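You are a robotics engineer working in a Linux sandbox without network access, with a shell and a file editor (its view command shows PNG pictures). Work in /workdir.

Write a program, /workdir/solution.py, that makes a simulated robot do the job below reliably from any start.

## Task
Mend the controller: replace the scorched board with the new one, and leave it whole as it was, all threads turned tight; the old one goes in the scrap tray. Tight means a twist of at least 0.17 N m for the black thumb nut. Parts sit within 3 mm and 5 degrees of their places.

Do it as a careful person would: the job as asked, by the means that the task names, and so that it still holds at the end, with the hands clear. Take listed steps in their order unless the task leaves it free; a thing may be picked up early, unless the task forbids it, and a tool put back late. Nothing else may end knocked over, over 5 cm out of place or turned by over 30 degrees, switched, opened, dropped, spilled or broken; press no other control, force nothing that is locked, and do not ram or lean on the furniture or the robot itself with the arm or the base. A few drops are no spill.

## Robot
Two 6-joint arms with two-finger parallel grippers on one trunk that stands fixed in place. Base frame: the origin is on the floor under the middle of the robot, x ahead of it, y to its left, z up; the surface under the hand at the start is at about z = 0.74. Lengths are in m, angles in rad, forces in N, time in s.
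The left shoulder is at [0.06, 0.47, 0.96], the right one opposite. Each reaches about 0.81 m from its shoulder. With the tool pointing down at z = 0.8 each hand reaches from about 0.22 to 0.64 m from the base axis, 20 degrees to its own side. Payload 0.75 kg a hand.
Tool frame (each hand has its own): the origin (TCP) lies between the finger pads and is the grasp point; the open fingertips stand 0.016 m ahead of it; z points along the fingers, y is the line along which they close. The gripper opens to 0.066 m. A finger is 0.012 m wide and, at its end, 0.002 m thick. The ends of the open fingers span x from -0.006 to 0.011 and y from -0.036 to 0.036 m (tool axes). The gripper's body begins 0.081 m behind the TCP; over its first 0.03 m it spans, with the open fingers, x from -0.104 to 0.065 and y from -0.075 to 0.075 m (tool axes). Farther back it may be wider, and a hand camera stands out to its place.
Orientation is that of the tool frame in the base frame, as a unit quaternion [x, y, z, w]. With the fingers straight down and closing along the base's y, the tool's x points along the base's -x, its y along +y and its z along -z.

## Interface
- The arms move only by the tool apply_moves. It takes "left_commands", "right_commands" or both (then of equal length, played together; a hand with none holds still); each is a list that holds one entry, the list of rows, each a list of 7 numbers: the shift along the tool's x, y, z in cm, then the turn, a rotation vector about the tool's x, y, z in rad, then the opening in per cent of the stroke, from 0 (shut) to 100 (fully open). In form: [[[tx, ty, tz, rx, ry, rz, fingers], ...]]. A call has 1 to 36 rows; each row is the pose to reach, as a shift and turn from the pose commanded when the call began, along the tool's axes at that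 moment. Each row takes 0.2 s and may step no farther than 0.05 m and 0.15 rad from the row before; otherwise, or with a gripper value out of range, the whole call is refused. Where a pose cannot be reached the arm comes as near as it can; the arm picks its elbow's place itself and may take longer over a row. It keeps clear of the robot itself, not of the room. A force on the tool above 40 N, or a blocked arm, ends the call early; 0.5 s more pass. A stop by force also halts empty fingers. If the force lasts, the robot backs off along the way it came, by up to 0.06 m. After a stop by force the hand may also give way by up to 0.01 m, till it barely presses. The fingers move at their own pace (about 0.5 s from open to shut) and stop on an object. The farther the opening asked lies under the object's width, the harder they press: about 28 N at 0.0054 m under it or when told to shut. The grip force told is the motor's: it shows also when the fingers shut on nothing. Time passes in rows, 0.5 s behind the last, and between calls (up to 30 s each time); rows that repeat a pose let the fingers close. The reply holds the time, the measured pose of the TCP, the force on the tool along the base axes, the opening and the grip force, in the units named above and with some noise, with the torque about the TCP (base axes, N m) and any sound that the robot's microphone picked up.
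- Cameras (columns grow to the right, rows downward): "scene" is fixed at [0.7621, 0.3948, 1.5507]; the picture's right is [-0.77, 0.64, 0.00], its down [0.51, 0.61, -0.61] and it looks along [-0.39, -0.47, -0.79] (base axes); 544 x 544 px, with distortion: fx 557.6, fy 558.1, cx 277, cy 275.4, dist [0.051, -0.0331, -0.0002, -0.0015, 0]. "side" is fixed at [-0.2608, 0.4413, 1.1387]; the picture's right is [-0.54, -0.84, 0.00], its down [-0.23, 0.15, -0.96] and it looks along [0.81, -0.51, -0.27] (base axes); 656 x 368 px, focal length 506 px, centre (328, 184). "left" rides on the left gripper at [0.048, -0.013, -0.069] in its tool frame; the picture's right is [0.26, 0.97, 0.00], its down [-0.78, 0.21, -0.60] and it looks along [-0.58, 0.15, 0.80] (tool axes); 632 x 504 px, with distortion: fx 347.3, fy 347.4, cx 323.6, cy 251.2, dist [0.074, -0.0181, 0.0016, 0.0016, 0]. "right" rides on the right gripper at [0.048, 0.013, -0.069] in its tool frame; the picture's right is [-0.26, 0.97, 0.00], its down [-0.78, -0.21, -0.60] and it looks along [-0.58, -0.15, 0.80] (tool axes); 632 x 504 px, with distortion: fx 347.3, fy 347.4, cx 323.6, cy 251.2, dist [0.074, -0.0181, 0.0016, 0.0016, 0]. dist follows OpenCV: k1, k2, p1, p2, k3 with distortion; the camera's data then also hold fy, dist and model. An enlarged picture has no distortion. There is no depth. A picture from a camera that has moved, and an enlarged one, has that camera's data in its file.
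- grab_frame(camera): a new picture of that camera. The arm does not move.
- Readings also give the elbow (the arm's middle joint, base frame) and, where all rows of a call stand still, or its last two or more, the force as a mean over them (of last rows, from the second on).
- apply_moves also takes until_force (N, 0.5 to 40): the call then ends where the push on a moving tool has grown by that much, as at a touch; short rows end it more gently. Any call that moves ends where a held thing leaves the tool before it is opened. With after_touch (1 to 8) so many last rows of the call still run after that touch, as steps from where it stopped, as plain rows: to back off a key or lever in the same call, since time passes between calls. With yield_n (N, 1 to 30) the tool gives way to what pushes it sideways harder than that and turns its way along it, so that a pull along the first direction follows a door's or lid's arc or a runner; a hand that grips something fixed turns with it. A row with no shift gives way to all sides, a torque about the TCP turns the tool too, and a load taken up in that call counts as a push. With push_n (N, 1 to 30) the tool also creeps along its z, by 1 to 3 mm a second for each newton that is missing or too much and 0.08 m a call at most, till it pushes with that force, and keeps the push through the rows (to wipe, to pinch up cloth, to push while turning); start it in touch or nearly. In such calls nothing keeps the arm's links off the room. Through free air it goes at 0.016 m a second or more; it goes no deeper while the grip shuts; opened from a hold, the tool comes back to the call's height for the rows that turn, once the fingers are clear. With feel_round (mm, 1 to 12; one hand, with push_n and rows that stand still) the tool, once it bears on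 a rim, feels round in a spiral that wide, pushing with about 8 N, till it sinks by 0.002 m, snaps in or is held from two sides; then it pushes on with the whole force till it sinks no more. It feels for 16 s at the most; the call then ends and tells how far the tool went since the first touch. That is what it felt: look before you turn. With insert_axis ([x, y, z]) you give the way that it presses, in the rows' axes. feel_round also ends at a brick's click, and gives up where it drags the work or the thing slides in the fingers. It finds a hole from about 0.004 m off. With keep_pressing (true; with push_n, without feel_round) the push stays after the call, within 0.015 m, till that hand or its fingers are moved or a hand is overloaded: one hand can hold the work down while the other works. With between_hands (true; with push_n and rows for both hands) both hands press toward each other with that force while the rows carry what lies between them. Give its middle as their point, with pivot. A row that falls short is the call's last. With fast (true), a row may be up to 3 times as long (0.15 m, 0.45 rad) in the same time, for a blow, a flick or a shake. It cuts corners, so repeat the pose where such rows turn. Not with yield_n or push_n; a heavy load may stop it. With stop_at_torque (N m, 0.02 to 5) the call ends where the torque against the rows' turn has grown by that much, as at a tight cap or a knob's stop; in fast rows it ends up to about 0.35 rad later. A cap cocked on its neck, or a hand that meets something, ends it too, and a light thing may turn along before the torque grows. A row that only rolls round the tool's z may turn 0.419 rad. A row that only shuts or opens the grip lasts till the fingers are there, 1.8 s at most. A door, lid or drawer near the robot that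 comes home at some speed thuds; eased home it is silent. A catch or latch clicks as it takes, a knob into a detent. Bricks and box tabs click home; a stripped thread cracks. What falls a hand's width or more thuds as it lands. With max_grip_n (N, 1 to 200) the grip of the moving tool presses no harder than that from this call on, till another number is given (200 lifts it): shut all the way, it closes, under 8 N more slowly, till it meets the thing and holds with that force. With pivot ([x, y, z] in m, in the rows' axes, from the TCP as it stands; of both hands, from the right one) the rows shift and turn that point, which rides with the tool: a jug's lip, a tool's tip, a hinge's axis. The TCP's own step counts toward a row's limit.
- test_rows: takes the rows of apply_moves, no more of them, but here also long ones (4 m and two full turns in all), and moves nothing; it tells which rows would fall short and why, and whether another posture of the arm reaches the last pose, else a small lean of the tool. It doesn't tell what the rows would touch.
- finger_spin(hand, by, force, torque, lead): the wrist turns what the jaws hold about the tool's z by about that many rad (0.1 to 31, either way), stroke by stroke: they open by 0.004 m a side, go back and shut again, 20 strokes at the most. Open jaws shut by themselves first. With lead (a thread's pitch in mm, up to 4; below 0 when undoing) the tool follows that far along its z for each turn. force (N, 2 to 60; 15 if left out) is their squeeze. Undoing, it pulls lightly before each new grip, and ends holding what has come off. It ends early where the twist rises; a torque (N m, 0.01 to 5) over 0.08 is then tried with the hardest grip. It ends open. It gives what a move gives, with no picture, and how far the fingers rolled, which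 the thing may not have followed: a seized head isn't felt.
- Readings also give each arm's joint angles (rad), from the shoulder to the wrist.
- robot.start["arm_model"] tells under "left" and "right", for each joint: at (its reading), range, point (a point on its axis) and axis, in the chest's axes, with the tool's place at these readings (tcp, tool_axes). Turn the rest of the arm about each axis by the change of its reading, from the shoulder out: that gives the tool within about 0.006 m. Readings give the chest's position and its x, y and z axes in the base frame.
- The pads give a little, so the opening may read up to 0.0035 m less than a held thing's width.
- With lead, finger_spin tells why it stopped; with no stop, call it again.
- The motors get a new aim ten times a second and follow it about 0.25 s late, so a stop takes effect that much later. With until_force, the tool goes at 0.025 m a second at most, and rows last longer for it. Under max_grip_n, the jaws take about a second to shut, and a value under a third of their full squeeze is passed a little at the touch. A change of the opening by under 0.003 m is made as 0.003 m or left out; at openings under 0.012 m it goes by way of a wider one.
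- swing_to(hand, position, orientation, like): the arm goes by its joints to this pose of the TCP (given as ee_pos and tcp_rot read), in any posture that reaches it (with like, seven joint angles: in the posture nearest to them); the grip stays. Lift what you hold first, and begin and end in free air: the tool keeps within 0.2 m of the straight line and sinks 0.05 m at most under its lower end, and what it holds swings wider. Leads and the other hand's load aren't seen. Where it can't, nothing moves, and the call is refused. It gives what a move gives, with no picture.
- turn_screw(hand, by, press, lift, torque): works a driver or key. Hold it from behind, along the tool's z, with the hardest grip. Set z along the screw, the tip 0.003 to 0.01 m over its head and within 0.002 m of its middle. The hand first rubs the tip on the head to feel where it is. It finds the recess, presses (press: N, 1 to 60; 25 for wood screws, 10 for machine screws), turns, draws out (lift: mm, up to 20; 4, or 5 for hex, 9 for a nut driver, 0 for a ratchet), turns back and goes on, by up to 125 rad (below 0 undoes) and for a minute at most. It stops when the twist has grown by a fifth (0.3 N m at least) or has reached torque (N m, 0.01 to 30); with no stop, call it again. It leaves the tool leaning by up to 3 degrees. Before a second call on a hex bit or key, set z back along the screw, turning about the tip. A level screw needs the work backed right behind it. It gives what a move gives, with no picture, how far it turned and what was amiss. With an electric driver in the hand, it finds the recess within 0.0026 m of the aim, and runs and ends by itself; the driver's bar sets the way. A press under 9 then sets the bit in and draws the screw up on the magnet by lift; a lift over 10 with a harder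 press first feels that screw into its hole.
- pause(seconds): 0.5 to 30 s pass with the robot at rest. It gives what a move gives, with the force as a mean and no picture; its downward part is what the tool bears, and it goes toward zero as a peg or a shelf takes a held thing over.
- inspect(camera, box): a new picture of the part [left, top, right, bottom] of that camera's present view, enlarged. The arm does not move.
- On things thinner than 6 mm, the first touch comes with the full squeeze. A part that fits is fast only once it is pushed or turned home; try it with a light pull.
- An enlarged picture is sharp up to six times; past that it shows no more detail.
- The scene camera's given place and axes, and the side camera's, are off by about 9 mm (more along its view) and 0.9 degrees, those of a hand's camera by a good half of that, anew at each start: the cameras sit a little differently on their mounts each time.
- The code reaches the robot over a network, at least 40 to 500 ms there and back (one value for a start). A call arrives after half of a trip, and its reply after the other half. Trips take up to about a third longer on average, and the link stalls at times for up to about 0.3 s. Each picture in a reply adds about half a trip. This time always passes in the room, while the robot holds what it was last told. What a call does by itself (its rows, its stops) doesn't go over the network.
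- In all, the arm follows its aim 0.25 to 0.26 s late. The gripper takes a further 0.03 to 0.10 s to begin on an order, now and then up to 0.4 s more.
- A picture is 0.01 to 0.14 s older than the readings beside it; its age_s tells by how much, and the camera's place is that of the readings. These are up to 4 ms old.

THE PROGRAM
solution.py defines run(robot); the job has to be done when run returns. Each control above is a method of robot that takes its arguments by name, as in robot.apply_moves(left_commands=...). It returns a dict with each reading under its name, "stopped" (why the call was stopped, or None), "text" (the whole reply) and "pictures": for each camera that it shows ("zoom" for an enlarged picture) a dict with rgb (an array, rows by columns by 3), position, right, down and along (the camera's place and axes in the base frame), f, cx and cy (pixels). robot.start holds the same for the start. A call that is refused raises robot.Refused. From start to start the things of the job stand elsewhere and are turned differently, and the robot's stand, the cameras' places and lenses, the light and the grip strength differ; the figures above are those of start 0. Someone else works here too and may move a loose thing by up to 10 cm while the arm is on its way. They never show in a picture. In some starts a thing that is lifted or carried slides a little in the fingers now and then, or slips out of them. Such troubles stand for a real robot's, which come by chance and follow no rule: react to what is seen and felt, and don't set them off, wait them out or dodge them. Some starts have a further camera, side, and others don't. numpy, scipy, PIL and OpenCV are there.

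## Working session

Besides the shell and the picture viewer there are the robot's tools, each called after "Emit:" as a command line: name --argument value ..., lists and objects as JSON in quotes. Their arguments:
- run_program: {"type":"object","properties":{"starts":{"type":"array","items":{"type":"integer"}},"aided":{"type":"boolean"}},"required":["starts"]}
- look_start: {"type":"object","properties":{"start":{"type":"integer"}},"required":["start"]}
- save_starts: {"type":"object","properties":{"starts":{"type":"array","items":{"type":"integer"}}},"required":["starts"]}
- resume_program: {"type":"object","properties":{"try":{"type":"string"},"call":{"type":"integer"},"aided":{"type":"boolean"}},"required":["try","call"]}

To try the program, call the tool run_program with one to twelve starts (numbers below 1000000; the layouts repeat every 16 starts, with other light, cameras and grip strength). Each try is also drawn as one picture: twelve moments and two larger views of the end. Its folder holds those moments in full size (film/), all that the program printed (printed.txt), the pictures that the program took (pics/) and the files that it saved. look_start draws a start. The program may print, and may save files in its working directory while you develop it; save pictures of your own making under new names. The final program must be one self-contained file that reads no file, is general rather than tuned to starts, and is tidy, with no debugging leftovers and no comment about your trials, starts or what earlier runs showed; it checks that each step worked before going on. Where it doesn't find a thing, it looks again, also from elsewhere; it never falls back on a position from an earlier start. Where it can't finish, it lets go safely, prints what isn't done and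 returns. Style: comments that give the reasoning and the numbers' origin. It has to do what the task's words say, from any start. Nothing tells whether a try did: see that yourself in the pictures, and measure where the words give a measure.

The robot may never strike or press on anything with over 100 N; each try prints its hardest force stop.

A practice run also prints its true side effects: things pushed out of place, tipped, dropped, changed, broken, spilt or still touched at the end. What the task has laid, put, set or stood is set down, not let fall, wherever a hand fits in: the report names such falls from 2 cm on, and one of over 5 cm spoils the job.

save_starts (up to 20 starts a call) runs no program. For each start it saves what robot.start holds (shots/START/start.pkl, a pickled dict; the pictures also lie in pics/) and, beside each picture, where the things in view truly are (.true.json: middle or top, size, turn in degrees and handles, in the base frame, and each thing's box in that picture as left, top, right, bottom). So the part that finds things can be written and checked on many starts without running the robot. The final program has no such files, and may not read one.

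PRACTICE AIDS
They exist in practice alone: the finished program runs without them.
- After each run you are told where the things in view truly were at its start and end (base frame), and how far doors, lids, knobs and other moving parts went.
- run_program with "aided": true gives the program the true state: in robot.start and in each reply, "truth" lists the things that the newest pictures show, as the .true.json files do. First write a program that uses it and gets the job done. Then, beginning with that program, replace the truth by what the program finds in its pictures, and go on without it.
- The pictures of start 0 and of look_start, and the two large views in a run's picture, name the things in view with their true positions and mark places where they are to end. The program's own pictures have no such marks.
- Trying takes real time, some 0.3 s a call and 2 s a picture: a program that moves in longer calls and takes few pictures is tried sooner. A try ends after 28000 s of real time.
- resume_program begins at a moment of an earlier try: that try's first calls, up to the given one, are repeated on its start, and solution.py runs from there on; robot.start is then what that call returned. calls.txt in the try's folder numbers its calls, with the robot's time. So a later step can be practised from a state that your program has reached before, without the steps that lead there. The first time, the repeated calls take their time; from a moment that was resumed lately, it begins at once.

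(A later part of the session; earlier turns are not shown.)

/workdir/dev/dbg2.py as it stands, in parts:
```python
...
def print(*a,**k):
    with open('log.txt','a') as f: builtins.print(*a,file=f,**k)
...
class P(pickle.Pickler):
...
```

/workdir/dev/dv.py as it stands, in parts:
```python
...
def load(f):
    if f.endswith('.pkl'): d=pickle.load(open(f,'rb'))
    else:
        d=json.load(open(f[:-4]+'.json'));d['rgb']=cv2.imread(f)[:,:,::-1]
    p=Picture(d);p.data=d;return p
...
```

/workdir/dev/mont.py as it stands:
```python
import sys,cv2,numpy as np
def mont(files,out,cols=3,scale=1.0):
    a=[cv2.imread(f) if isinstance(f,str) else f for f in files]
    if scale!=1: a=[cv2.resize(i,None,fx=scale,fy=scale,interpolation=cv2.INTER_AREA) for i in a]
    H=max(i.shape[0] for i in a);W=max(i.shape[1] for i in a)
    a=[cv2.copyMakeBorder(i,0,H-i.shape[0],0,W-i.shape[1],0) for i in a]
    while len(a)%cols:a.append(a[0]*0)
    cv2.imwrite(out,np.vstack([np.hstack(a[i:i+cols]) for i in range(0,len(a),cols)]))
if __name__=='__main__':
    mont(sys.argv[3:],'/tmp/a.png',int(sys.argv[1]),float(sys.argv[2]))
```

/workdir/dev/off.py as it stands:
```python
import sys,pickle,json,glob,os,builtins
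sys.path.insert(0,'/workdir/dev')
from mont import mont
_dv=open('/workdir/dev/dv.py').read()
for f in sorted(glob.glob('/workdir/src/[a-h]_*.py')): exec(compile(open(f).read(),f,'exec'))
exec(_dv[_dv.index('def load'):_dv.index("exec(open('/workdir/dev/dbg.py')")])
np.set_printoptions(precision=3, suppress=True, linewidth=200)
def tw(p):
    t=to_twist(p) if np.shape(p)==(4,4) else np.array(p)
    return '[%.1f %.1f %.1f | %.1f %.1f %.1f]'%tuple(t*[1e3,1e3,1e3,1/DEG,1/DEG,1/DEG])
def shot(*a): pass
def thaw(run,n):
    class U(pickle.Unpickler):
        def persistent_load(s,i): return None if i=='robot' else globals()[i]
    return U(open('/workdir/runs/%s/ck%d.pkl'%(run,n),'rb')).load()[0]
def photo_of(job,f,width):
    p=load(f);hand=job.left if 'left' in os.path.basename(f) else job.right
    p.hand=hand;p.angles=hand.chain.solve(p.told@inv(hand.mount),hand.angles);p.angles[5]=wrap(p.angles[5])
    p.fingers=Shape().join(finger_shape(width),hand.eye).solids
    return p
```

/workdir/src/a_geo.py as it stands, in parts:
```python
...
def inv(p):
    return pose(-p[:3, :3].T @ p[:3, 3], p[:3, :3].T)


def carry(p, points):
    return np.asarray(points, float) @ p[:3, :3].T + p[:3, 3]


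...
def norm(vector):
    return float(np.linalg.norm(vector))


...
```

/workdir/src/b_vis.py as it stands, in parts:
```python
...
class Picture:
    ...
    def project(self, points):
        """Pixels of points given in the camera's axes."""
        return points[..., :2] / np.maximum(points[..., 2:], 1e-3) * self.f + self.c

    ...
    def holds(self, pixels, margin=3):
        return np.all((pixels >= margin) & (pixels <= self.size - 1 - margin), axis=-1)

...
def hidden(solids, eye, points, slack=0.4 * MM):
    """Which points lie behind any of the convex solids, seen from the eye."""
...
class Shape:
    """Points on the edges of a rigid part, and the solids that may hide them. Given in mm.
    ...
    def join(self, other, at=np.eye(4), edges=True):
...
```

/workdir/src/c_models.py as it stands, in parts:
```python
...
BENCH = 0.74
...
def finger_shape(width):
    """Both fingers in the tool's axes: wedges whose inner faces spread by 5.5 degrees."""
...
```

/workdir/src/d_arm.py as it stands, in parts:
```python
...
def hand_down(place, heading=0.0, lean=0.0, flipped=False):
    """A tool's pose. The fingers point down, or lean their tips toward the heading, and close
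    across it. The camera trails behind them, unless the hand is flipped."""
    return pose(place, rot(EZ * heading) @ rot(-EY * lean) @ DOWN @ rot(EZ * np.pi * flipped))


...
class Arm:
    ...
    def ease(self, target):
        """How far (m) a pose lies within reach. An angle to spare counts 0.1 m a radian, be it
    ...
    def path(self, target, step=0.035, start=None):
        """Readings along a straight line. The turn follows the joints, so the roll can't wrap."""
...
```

View /tmp/a.png

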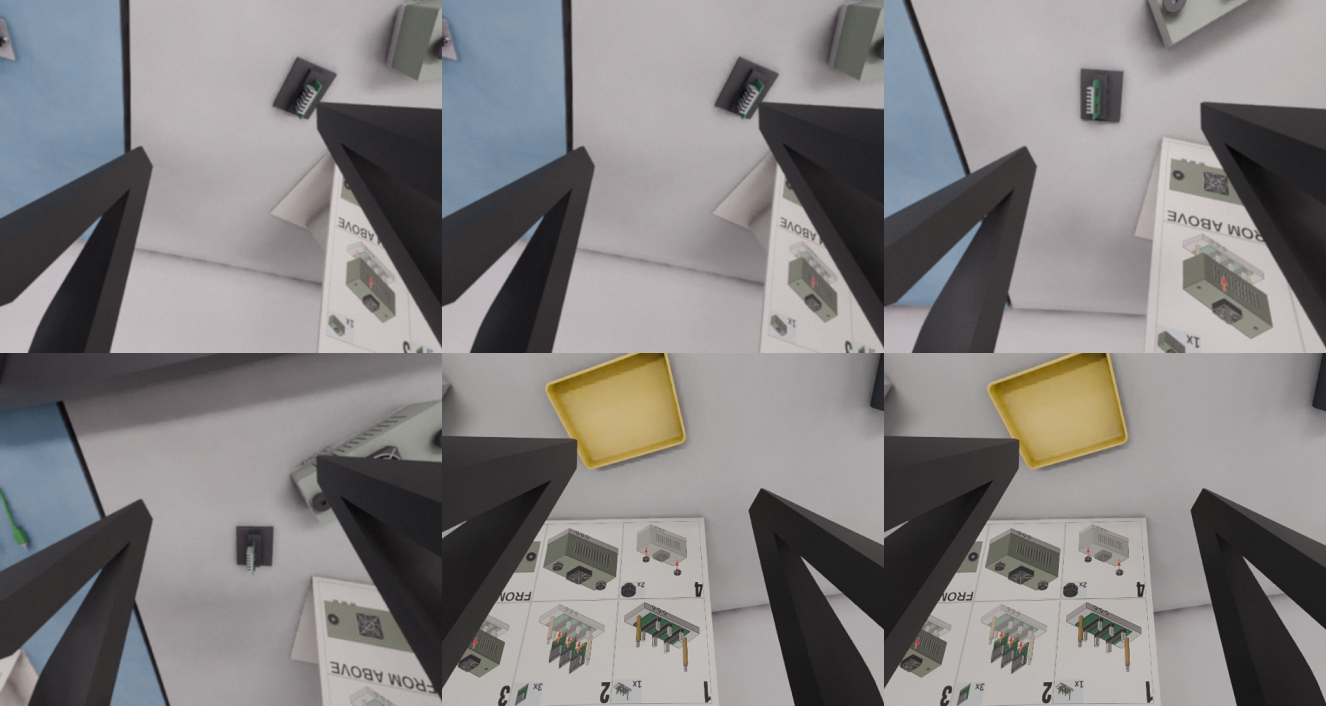

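```bash
cd /workdir; cat > dev/e16.py <<'E'
exec(open('/workdir/dev/off.py').read())
import itertools
job=thaw('032_start48',1)
pics={'right':load('/workdir/runs/032_start48/pics/000_right.png'),'left':load('/workdir/runs/032_start48/pics/000_left.png')}
def places(xs,ys): return np.array([(x,y,BENCH) for x in xs for y in ys])
C=places(np.arange(0.26,0.56,0.03),np.arange(-0.27,0.16,0.03))
R=places(np.arange(0.23,0.6,0.03),np.arange(-0.4,0.0,0.03))
T=places(np.arange(0.3,0.6,0.03),np.arange(-0.02,0.4,0.03))
B=places(np.arange(0.21,0.62,0.02),np.arange(-0.5,0.35,0.02))
offC=np.array([(x,y,0.074) for x in (-0.04,0,0.04) for y in (-0.08,-0.04,0,0.04,0.08)])
offR=np.array([(x,y,0.02) for x in (-0.04,0,0.04) for y in (-0.04,0,0.04)])
offT=np.array([(x,y,0.02) for x in (-0.06,0,0.06) for y in (-0.075,0,0.075)])
def vis(hand,at,P,off):
    hand.estimate.value[hand.estimate.slots[hand.name]]=0
    pts=carry(hand.eye@inv(at),(P[:,None]+off).reshape(-1,3));p=pics[hand.name]
    ok=p.holds(p.project(pts),15)&(pts[:,2]>0.05)&(np.linalg.norm(pts,axis=1)<0.55)
    ok&=~hidden(Shape().join(finger_shape(0.066),hand.eye).solids,np.zeros(3),pts,-0.004)
    return ok.reshape(len(P),-1).mean(1)
def score(v):
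    hand,(x,y,h,l)=v;at=hand_down((x,y*hand.side,BENCH+0.3),-h*hand.side,l)
    if hand.ease(at)<0.025: return None
    return [vis(hand,at,C,offC),vis(hand,at,R,offR),vis(hand,at,T,offT),vis(hand,at,B,np.zeros((1,3)))]
views={}
for v in itertools.product((0.25,0.3,0.36,0.42),(0.02,0.08,0.15,0.22,0.3,0.38),(-0.3,0,0.3,0.6),(0,-0.2,-0.4)):
    s=[score((h,v)) for h in (job.right,job.left)]
    if None not in s: views[v]=[np.maximum(a,b) for a,b in zip(*s)]
print(len(views))
def total(vs):
    m=[np.max([views[v][k] for v in vs],0) for k in range(4)]
    return [np.mean(np.clip((a-0.6)/0.3,0,1)) for a in m]
old=((0.38, 0.3, 0.5, 0), (0.42, 0.15, 0.2, -0.25),(0.27, 0.18, 0.1, -0.3))
for v in old: views[v]=[np.maximum(a,b) for a,b in zip(*[score((h,v)) for h in (job.right,job.left)])]
print('old',total(old))
for n in (3,4):
    cur=list(old)+[old[0]]*(n-3)
    for it in range(3):
        for i in range(n): cur[i]=max(views,key=lambda v:np.dot(total(cur[:i]+[v]+cur[i+1:]),(1.5,1,1,1)))
    print(cur,total(cur))
E
python3 dev/e16.py; sed -n 165,190p runs/032_start49/log.txt | cut -c1-150; echo; sed -n 95,112p runs/032_start52/log.txt | cut -c1-150;  sed -n 298,312p runs/032_start52/log.txt | cut -c1-150; echo; sed -n 243,256p runs/032_start50/log.txt | cut -c1-150
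```

```text
204
  push 16 [-0.0 0.1 0.5 | 0.3 -0.0 -0.0] [ 1.5  2.4 21.1] heard: snap
  see r controller 0.86/831 [-0.1 0.1 0.1 | -0.1 0.1 0.0] chi 1
=== step 10 put the hood on call 269 t 546.8 cpu 40
  see r hood 0.88/207 [-0.6 -1.1 -0.9 | -0.1 0.2 0.0] chi 1
  stage 0.070 miss 1.6 [0.9 -1.1 -1.3 | -0.6 -0.2 -0.3]
  see r hood 0.87/193 [0.5 0.1 -0.1 | -0.1 0.0 0.1] chi 1
  stage 0.022 miss 1.4 [-0.1 -1.4 0.1 | -0.2 0.1 0.1]
  see r hood 0.85/195 [0.0 0.2 -0.1 | 0.0 -0.0 -0.1] chi 0
  stage 0.000 miss 1.4 [1.0 1.0 -0.3 | 0.1 -0.2 -0.1]
  see r hood 0.81/187 [0.1 0.1 -0.2 | -0.0 -0.0 -0.0] chi 0
  stage 0.000 miss 0.7 [0.4 0.3 -0.8 | 0.1 -0.1 -0.1]
  clasp r 0.0396 32.5
  grasp hood 0.73/164 [-0.3 -0.1 1.0 | 0.1 -0.1 0.2] w 0.0396
  STOP 284 stopped in row 6 (right hand): the held thing left the tool; the commanded pose is now the measured one
Trying again, since the right hand was stopped in row 6 (right hand): the held thing left the tool; the commanded pose is now the measured one.
  MISS r hood 0.25/82
Trying again, since the hood isn't where it was.
  MISS r hood 0.25/84
Trying again, since the hood isn't where it was.
  MISS r hood 0.25/84
Trying again, since the hood isn't where it was.
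  MISS r hood 0.25/85
ution.py", line 1949, in run
    for name,step in job.steps()[job.__dict__.get('step_no',0):UNTIL]: job.attempt(step)
                                                                       ~~~~~~~~~~~^^^^^^
  File "solution.py", line 1943, in attempt

=== step 5 lift off the hood call 141 t 337.5 cpu 25
  see r controller 0.83/187 [0.0 0.5 0.5 | -0.1 -0.2 -0.1] chi 1
  stage 0.060 miss 2.8 [0.5 1.5 3.8 | 0.7 -0.0 0.1]
  see r controller 0.86/188 [-0.3 -0.3 -0.2 | 0.0 0.0 0.1] chi 1
  stage 0.022 miss 0.9 [-0.6 -0.6 0.4 | 0.0 0.2 0.1]
  see r controller 0.83/171 [-0.2 -0.3 0.2 | -0.0 0.1 0.1] chi 1
  stage 0.000 miss 0.8 [-0.8 0.2 0.3 | 0.0 -0.0 0.1]
  clasp r 0.0395 28.3
  grasp hood 0.66/136 [0.9 -0.1 -0.2 | 0.0 -0.2 -0.3] w 0.0395
  grasp hood 0.66/136 [0.9 -0.0 -0.4 | -0.0 -0.1 -0.2] w 0.0395
  STOP 159 stopped in row 5 (right hand): the held thing left the tool; the commanded pose is now the measured one
Trying again, since the right hand was stopped in row 5 (right hand): the held thing left the tool; the commanded pose is now the measured one.
=== step 6 tell the scorched board call 164 t 380.8 cpu 27
  see r controller 0.85/997 [0.2 0.3 0.8 | -0.1 0.0 0.0] chi 1
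facing 849.250473515773 229.24485331960884
sinks [177.  171.8  69.8]
=== step 7 pull the scorched board call 166 t 383.9 cpu 27
  see l controller 0.80/872 [-0.9 -0.8 0.9 | -0.6 0.3 -0.1] chi 11
  see l controller 0.80/327 [0.1 -0.0 0.3 | -0.1 -0.1 -0.1] chi 1
  stage 0.022 miss 1.4 [0.1 -1.1 -1.3 | -0.3 0.1 -0.2]
  see l controller 0.82/301 [-0.2 -0.4 0.1 | -0.1 0.1 -0.0] chi 2
  stage 0.000 miss 0.3 [-0.1 0.3 -0.1 | 0.0 0.0 -0.1]
  clasp l 0.0395 27.5
  grasp controller 0.74/291 [-0.2 0.1 -0.0 | 0.1 -0.0 0.2] w 0.0395
  STOP 461 stopped in row 4 (left hand): the arm was blocked; the commanded pose is now the measured one
Trying again, since the left hand was stopped in row 4 (left hand): the arm was blocked; the commanded pose is now the measured one.
  grasp controller 0.72/284 [0.6 0.2 -0.6 | 0.4 -0.7 -0.6] w 0.0396
  touch 0.004 [-1.9 1.5 -10.6 | 0.8 0.5 -0.2] [ 1.1 -3.9 -8.8]
  see l controller 0.75/309 [0.1 -0.4 -1.7 | -0.1 0.1 -0.0] chi 4
  see l controller 0.80/324 [0.0 0.1 -0.3 | 0.1 -0.1 0.0] chi 0
=== end 14 call 478 t 1012.0

=== step 12 tighten the right nut call 389 t 734.3 cpu 41
  see r right nut 0.83/43 [-0.5 -0.6 -1.6 | 0.0 0.1 0.1] chi 0
  stage 0.070 miss 2.1 [-1.0 -0.6 -2.9 | 0.2 0.2 -0.0]
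  MISS r right nut 0.17/8
  see r right nut 0.86/52 [-0.4 -0.2 -2.1 | -2.2 2.3 0.0] chi 3
  stage 0.020 miss 101.3 [-5.0 -101.1 -2.3 | 0.1 0.0 -30.1]
Trying again, since the right nut has moved.
  see r right nut 0.84/45 [-0.4 -0.8 -0.5 | -0.2 0.1 0.1] chi 0
  stage 0.070 miss 1.8 [-0.7 -1.6 -1.0 | -0.3 0.3 0.0]
  see r right nut 0.80/43 [0.2 0.2 -0.7 | -0.9 0.3 -0.0] chi 0
  stage 0.020 miss 1.0 [0.2 -0.9 -0.6 | -0.0 0.0 -0.3]
  see r right nut 0.80/46 [0.2 -0.2 -0.3 | -1.0 0.4 0.2] chi 0
  stage 0.000 miss 0.6 [0.5 -0.0 -0.5 | 0.1 -0.1 0.2]
  clasp r 0.0213 12.2Traceback (most recent call last):
  File "/workdir/dev/e16.py", line 32, in <module>
    for v in old: views[v]=[np.maximum(a,b) for a,b in zip(*[score((h,v)) for h in (job.right,job.left)])]
                                                       ~~~^^^^^^^^^^^^^^^^^^^^^^^^^^^^^^^^^^^^^^^^^^^^^^^
TypeError: 'NoneType' object is not iterable
```

```bash
cd /workdir; sed -i 's/if hand.ease(at)<0.025: return None/if hand.ease(at)<0.025 and v[1] not in ((0.38, 0.3, 0.5, 0), (0.42, 0.15, 0.2, -0.25),(0.27, 0.18, 0.1, -0.3)): return None/' dev/e16.py; python3 dev/e16.py; cd runs/032_start49; ls s*.jpg | tail -8; python3 ../../dev/mont.py 3 0.7 $(ls s*.jpg | tail -7 | head -6); sed -n 280,292p calls.txt
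```

```text
204
old [np.float64(0.5703703703703704), np.float64(0.7861212861212862), np.float64(0.6076543209876544), np.float64(0.9501661129568106)]
[(0.25, 0.08, 0.6, 0), (0.3, 0.3, 0, 0), (0.27, 0.18, 0.1, -0.3)] [np.float64(0.9535353535353538), np.float64(0.985958485958486), np.float64(0.9088888888888887), np.float64(0.982281284606866)]
[(0.25, 0.02, 0.3, 0), (0.36, 0.3, -0.3, -0.4), (0.3, 0.15, 0.3, -0.4), (0.3, 0.15, -0.3, 0)] [np.float64(0.977777777777778), np.float64(0.9902319902319903), np.float64(0.9659259259259259), np.float64(1.0)]
s077_c273_hood.jpg
s078_c278_hood.jpg
s079_c280_hood.jpg
s080_c283_grasp.jpg
s081_c290_MISS.jpg
s082_c294_MISS.jpg
s083_c298_MISS.jpg
s084_c302_MISS.jpg
280 565.7 s grab_frame
281 567.7 s apply_moves
282 569.4 s apply_moves
283 569.6 s grab_frame
284 571.5 s apply_moves
285 572.8 s pause
286 574.7 s apply_moves
287 576.5 s apply_moves
288 577.7 s pause
289 579.6 s apply_moves
290 579.9 s grab_frame
291 582.5 s pause
292 583.8 s pause
```

View /tmp/a.png

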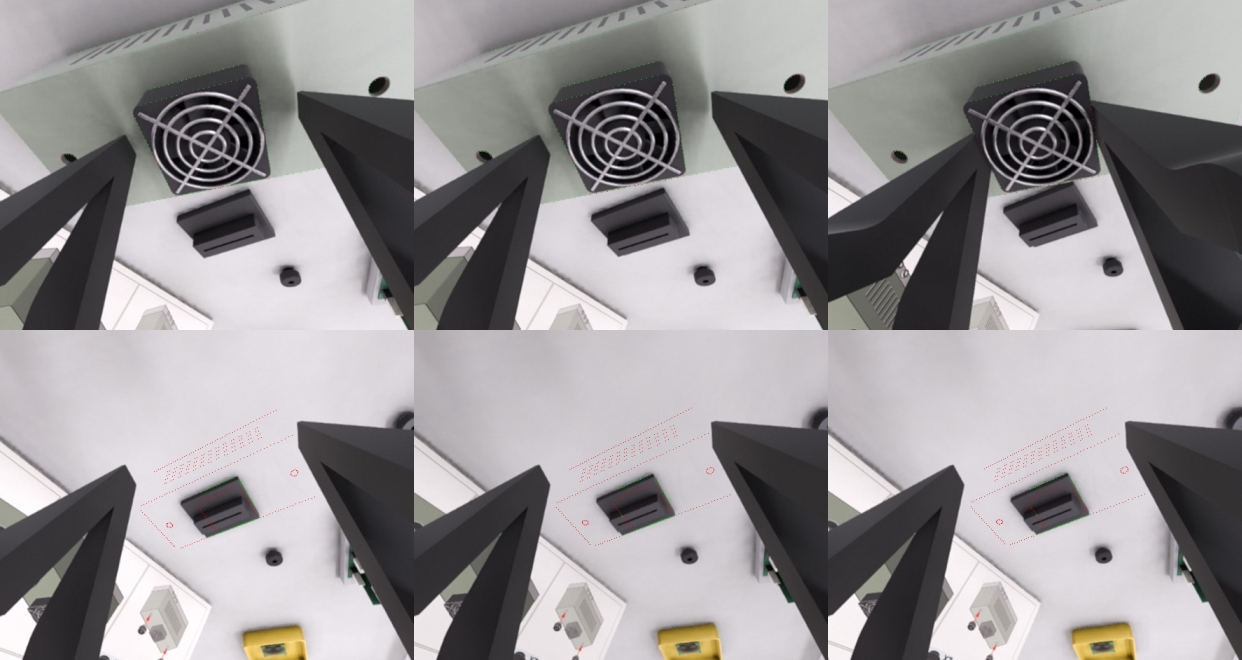

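```bash
cd /workdir/runs/032_start51; sed -n 186,240p log.txt | cut -c1-130; ls s*.jpg | sed -n 76,100p | tr '\n' ' '
```

```text
  stage 0.000 miss 0.8 [-0.3 0.6 0.5 | 0.1 0.0 0.1]
  see r left nut 0.75/42 [0.1 -0.6 0.1 | 0.2 0.6 0.1] chi 1
  stage 0.000 miss 0.9 [-0.8 -0.0 -0.8 | -0.1 0.2 -0.0]
  see r left nut 0.76/44 [-0.3 0.5 0.4 | 0.4 0.6 -0.1] chi 0
  stage 0.000 miss 0.8 [0.2 0.7 0.2 | 0.1 0.0 0.1]
  clasp r 0.0206 13.3
  grasp left nut 0.67/38 [0.1 -0.0 -0.7 | 0.2 1.8 0.0] w 0.0206
  grasp left nut 0.74/41 [0.1 -0.0 -0.7 | 0.2 1.5 0.0] w 0.0206
  see r controller 0.81/140 [0.2 -1.1 -0.6 | -0.4 -0.1 0.0] chi 3
  grasp left nut 0.80/43 [0.2 0.0 -0.8 | 0.1 1.2 0.0] w 0.0206
  see r controller 0.85/37 [0.8 -1.9 9.3 | -0.3 -1.3 0.0] chi 23
  stage 0.019 miss 6.1 [-6.1 0.5 0.7 | 0.4 -0.0 -0.1]
  grasp left nut 0.70/38 [0.2 0.0 -0.9 | 0.2 1.5 0.0] w 0.0206
  see r controller 0.66/52 [0.5 6.7 -6.9 | 0.0 0.3 0.1] chi 173
  stage 0.019 miss 8.6 [7.8 1.3 -5.7 | -0.7 0.4 -0.0]
  grasp left nut 0.79/42 [0.2 0.0 -0.9 | 0.2 1.4 -0.0] w 0.0206
  see r controller 0.87/67 [-0.3 -2.2 10.3 | -0.6 -0.8 -0.1] chi 148
  stage 0.019 miss 4.7 [-0.8 1.4 7.4 | 0.4 -0.5 0.0]
  grasp left nut 0.74/40 [0.1 -0.0 -0.6 | 0.1 1.2 -0.0] w 0.0206
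  MISS r controller 0.82/32
Trying again, since the controller isn't where it was.
  grasp left nut 0.71/39 [0.1 -0.1 -0.6 | 0.1 1.4 0.0] w 0.0206
  see r controller 0.83/185 [-0.9 3.6 -5.7 | 0.3 0.6 -0.1] chi 24
  grasp left nut 0.81/44 [0.2 -0.0 -0.8 | 0.1 1.2 -0.0] w 0.0206
  see r controller 0.83/31 [0.5 1.0 3.2 | -0.4 -0.1 0.1] chi 4
  stage 0.019 miss 1.4 [1.3 -0.1 0.6 | 0.2 -0.3 0.2]
  grasp left nut 0.82/44 [0.2 -0.0 -0.8 | 0.1 1.2 -0.0] w 0.0206
  see r controller 0.77/103 [0.7 -4.4 -5.4 | -0.3 -0.7 0.6] chi 38
  stage 0.019 miss 4.2 [-2.4 1.7 -4.9 | -0.1 0.4 0.6]
  grasp left nut 0.79/42 [0.2 -0.0 -0.8 | 0.1 1.3 -0.0] w 0.0206
  see r controller 0.87/48 [-0.5 0.8 0.3 | -0.0 1.0 -0.4] chi 13
  stage 0.019 miss 0.8 [0.7 0.2 -0.3 | 0.7 -0.1 0.0]
  grasp left nut 0.76/41 [0.2 -0.0 -0.9 | 0.1 1.1 -0.0] w 0.0206
  MISS r controller 0.85/37
Trying again, since the controller isn't where it was.
  grasp left nut 0.72/40 [0.1 -0.1 -0.7 | 0.1 1.5 0.0] w 0.0206
  see r controller 0.79/152 [-0.2 2.1 2.2 | -0.4 -0.3 -0.4] chi 8
  grasp left nut 0.84/46 [0.2 -0.0 -0.9 | 0.1 1.2 -0.0] w 0.0206
  see r controller 0.85/132 [0.6 -2.7 5.7 | 2.1 -1.2 0.0] chi 49
  stage 0.019 miss 4.5 [-2.5 0.6 6.1 | 1.0 -1.1 -0.2]
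  grasp left nut 0.73/40 [0.1 -0.0 -0.7 | 0.1 1.2 0.0] w 0.0206
  MISS r controller 0.74/32
Trying again, since the controller isn't where it was.
  grasp left nut 0.76/42 [0.1 -0.1 -0.6 | 0.1 1.5 0.0] w 0.0206
  see r controller 0.86/201 [-0.3 4.0 -5.4 | 0.1 -0.4 -0.1] chi 21
  grasp left nut 0.81/44 [0.2 -0.0 -0.8 | 0.1 1.2 -0.0] w 0.0206
  see r controller 0.73/77 [0.2 -2.6 9.1 | -0.7 -2.1 0.6] chi 34
  stage 0.019 miss 5.2 [-3.0 1.8 6.4 | 0.8 -0.6 0.7]
  grasp left nut 0.79/43 [0.1 -0.0 -0.7 | 0.0 1.3 0.0] w 0.0206
  see r controller 0.77/35 [3.2 1.0 -8.7 | -0.0 -0.4 -0.3] chi 151
  stage 0.019 miss 5.4 [5.2 -1.0 -1.4 | -0.1 -0.1 -0.2]
  grasp left nut 0.77/42 [0.2 -0.0 -0.8 | 0.1 1.2 0.0] w 0.0206
  see r controller 0.75/97 [0.8 -5.5 -8.8 | -0.5 -0.8 0.3] chi 215
  stage 0.019 miss 4.1 [-2.9 0.4 -4.7 | 0.1 0.1 -0.1]
  grasp left nut 0.82/44 [0.2 -0.0 -0.8 | 0.1 1.3 -0.0] w 0.0206
s076_c235_hood.jpg s077_c237_hood.jpg s078_c240_grasp.jpg s079_c243_grasp.jpg s080_c243_controller.jpg s081_c256_controller.jpg s082_c258_left_nut.jpg s083_c265_left_nut.jpg s084_c273_left_nut.jpg s085_c276_left_nut.jpg s086_c284_left_nut.jpg s087_c290_left_nut.jpg s088_c293_grasp.jpg s089_c296_grasp.jpg s090_c296_controller.jpg s091_c300_grasp.jpg s092_c300_controller.jpg s093_c303_grasp.jpg s094_c303_controller.jpg s095_c305_grasp.jpg s096_c305_controller.jpg s097_c308_grasp.jpg s098_c308_MISS.jpg s099_c314_grasp.jpg s100_c314_controller.jpg 
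```

```bash
cd /workdir/runs/032_start51; python3 ../../dev/mont.py 3 0.75 s081* s090* s092* s094* s096* s098*
```

```text
(no output)
```

View /tmp/a.png

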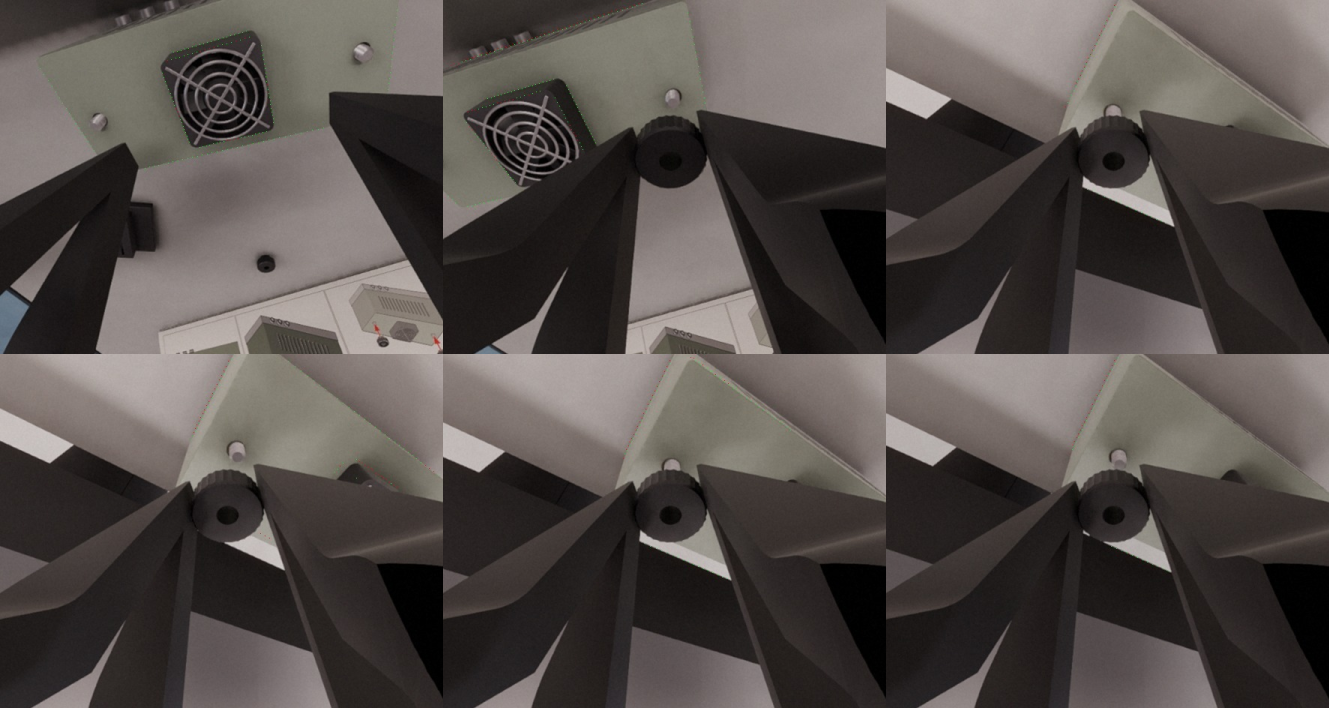

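```bash
cd /workdir/runs/032_start52; sed -n 455,470p calls.txt | tr '\n' ';'; grep -n "plan\|touch" log.txt | cut -c1-140; ls s*.jpg | tail -8;  python3 ../../dev/mont.py 3 0.7 $(ls s*.jpg | tail -5) film/$(ls film | tail -1); ls film
```

```text
455 973.4 s apply_moves;456 975.3 s apply_moves;457 977.2 s apply_moves;458 977.5 s grab_frame;459 979.5 s apply_moves;460 981.3 s apply_moves;461 982.9 s apply_moves;462 984.2 s pause;463 985.5 s pause;464 987.3 s apply_moves;465 989.9 s apply_moves;466 991.8 s apply_moves;467 992.1 s grab_frame;468 994.2 s apply_moves;469 996.1 s apply_moves;470 997.8 s apply_moves;9:=== step 1 plan call 16 t 30.2 cpu 13
10:plan 0.01898394542270273 [444.0 53.7 740.0 | -0.0 -0.0 -92.7] [330.0 -45.0 740.0 | 0.0 0.0 -90.0]
21:  touch 0.004 [-1.2 0.2 -4.2 | 0.1 0.3 -0.1] [ 1.7 -2.8 -5.8]
59:  touch 0.004 [-0.6 -1.0 -2.4 | -0.2 -0.0 0.2] [1.8 1.5 4.8]
60:  touch 0.008 [-0.9 -1.5 -3.4 | -0.3 0.3 0.2] [-1.1 -0.8  4. ]
93:  touch 0.004 [-0.6 -0.3 -3.4 | -0.0 0.0 -0.0] [-3.7 -1.9  9.5]
138:  touch 0.004 [-0.5 0.8 -1.6 | 0.2 -0.2 -0.6] [-1.6  0.6  1.4]
139:  touch 0.008 [-1.4 0.9 -3.2 | 0.3 0.2 -0.5] [-2.3  0.4  2.2]
307:  touch 0.004 [-1.9 1.5 -10.6 | 0.8 0.5 -0.2] [ 1.1 -3.9 -8.8]
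s137_c442_gauge.jpg
s138_c447_controller.jpg
s139_c449_controller.jpg
s140_c451_controller.jpg
s141_c458_grasp.jpg
s142_c467_grasp.jpg
s143_c476_controller.jpg
s144_c478_controller.jpg
00_0s.png
01_57s.png
02_81s.png
03_135s.png
04_194s.png
05_246s.png
06_344s.png
07_426s.png
08_591s.png
09_814s.png
10_902s.png
11_1013s.png
```

View /tmp/a.png

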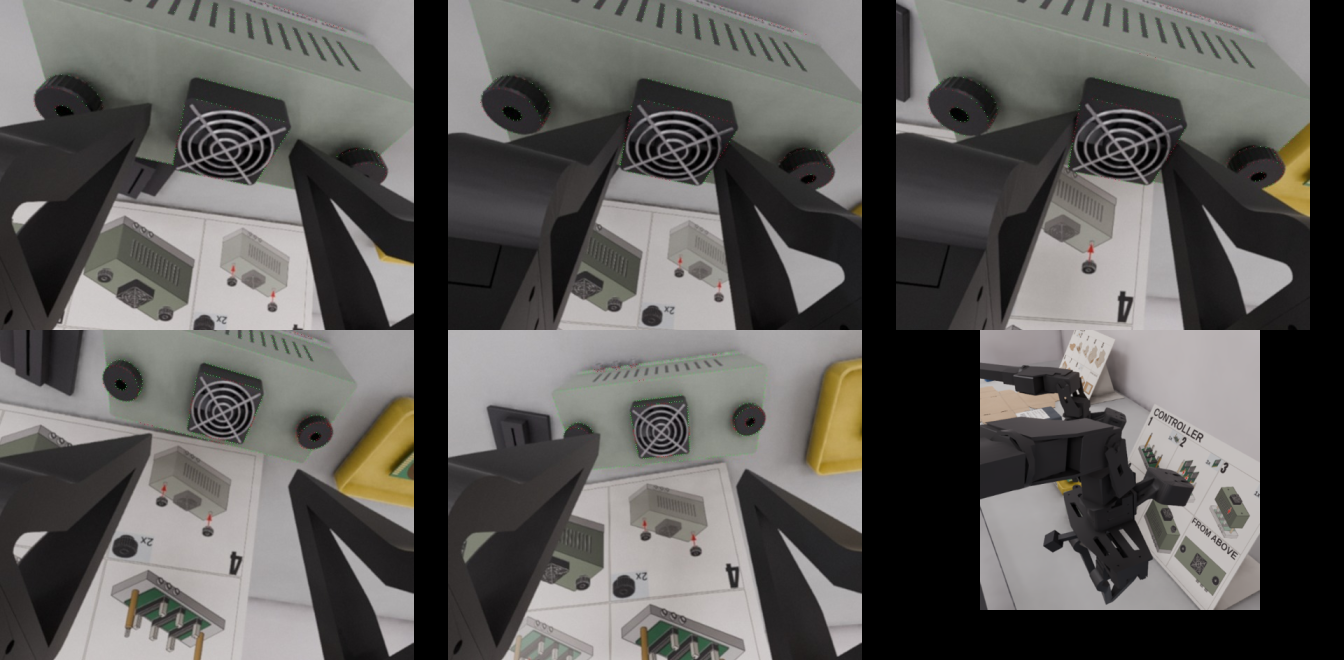

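```bash
cd /workdir; cat > dev/e17.py <<'E'
exec(open('/workdir/dev/off.py').read())
job=thaw('032_start51',11)
import re
fs=sorted(glob.glob('/workdir/runs/032_start51/pics/*right.png'))
print([os.path.basename(f) for f in fs[-45:-25]])
E
python3 dev/e17.py; ls runs/032_start51/pics | grep -c png; python3 - <<'E'
import cv2,numpy as np,glob
fs=sorted(glob.glob('/workdir/runs/032_start51/s08[1]*')+glob.glob('/workdir/runs/032_start51/s09[04]*'))
a=cv2.imread(fs[0]);b=cv2.imread(fs[1]);c=cv2.imread(fs[2])
cv2.imwrite('/tmp/a.png',np.hstack([cv2.resize(i,None,fx=6,fy=6,interpolation=cv2.INTER_CUBIC) for i in (a[40:100,455:515],a[130:190,100:160],b[100:160,275:335],c[100:160,285:345])]))
E
```

```text
['255_right.png', '259_right.png', '261_right.png', '270_right.png', '272_right.png', '274_right.png', '276_right.png', '279_right.png', '282_right.png', '296_right.png', '298_right.png', '306_right.png', '314_right.png', '317_right.png', '326_right.png', '332_right.png', '335_right.png', '338_right.png', '343_right.png', '346_right.png']
114
```

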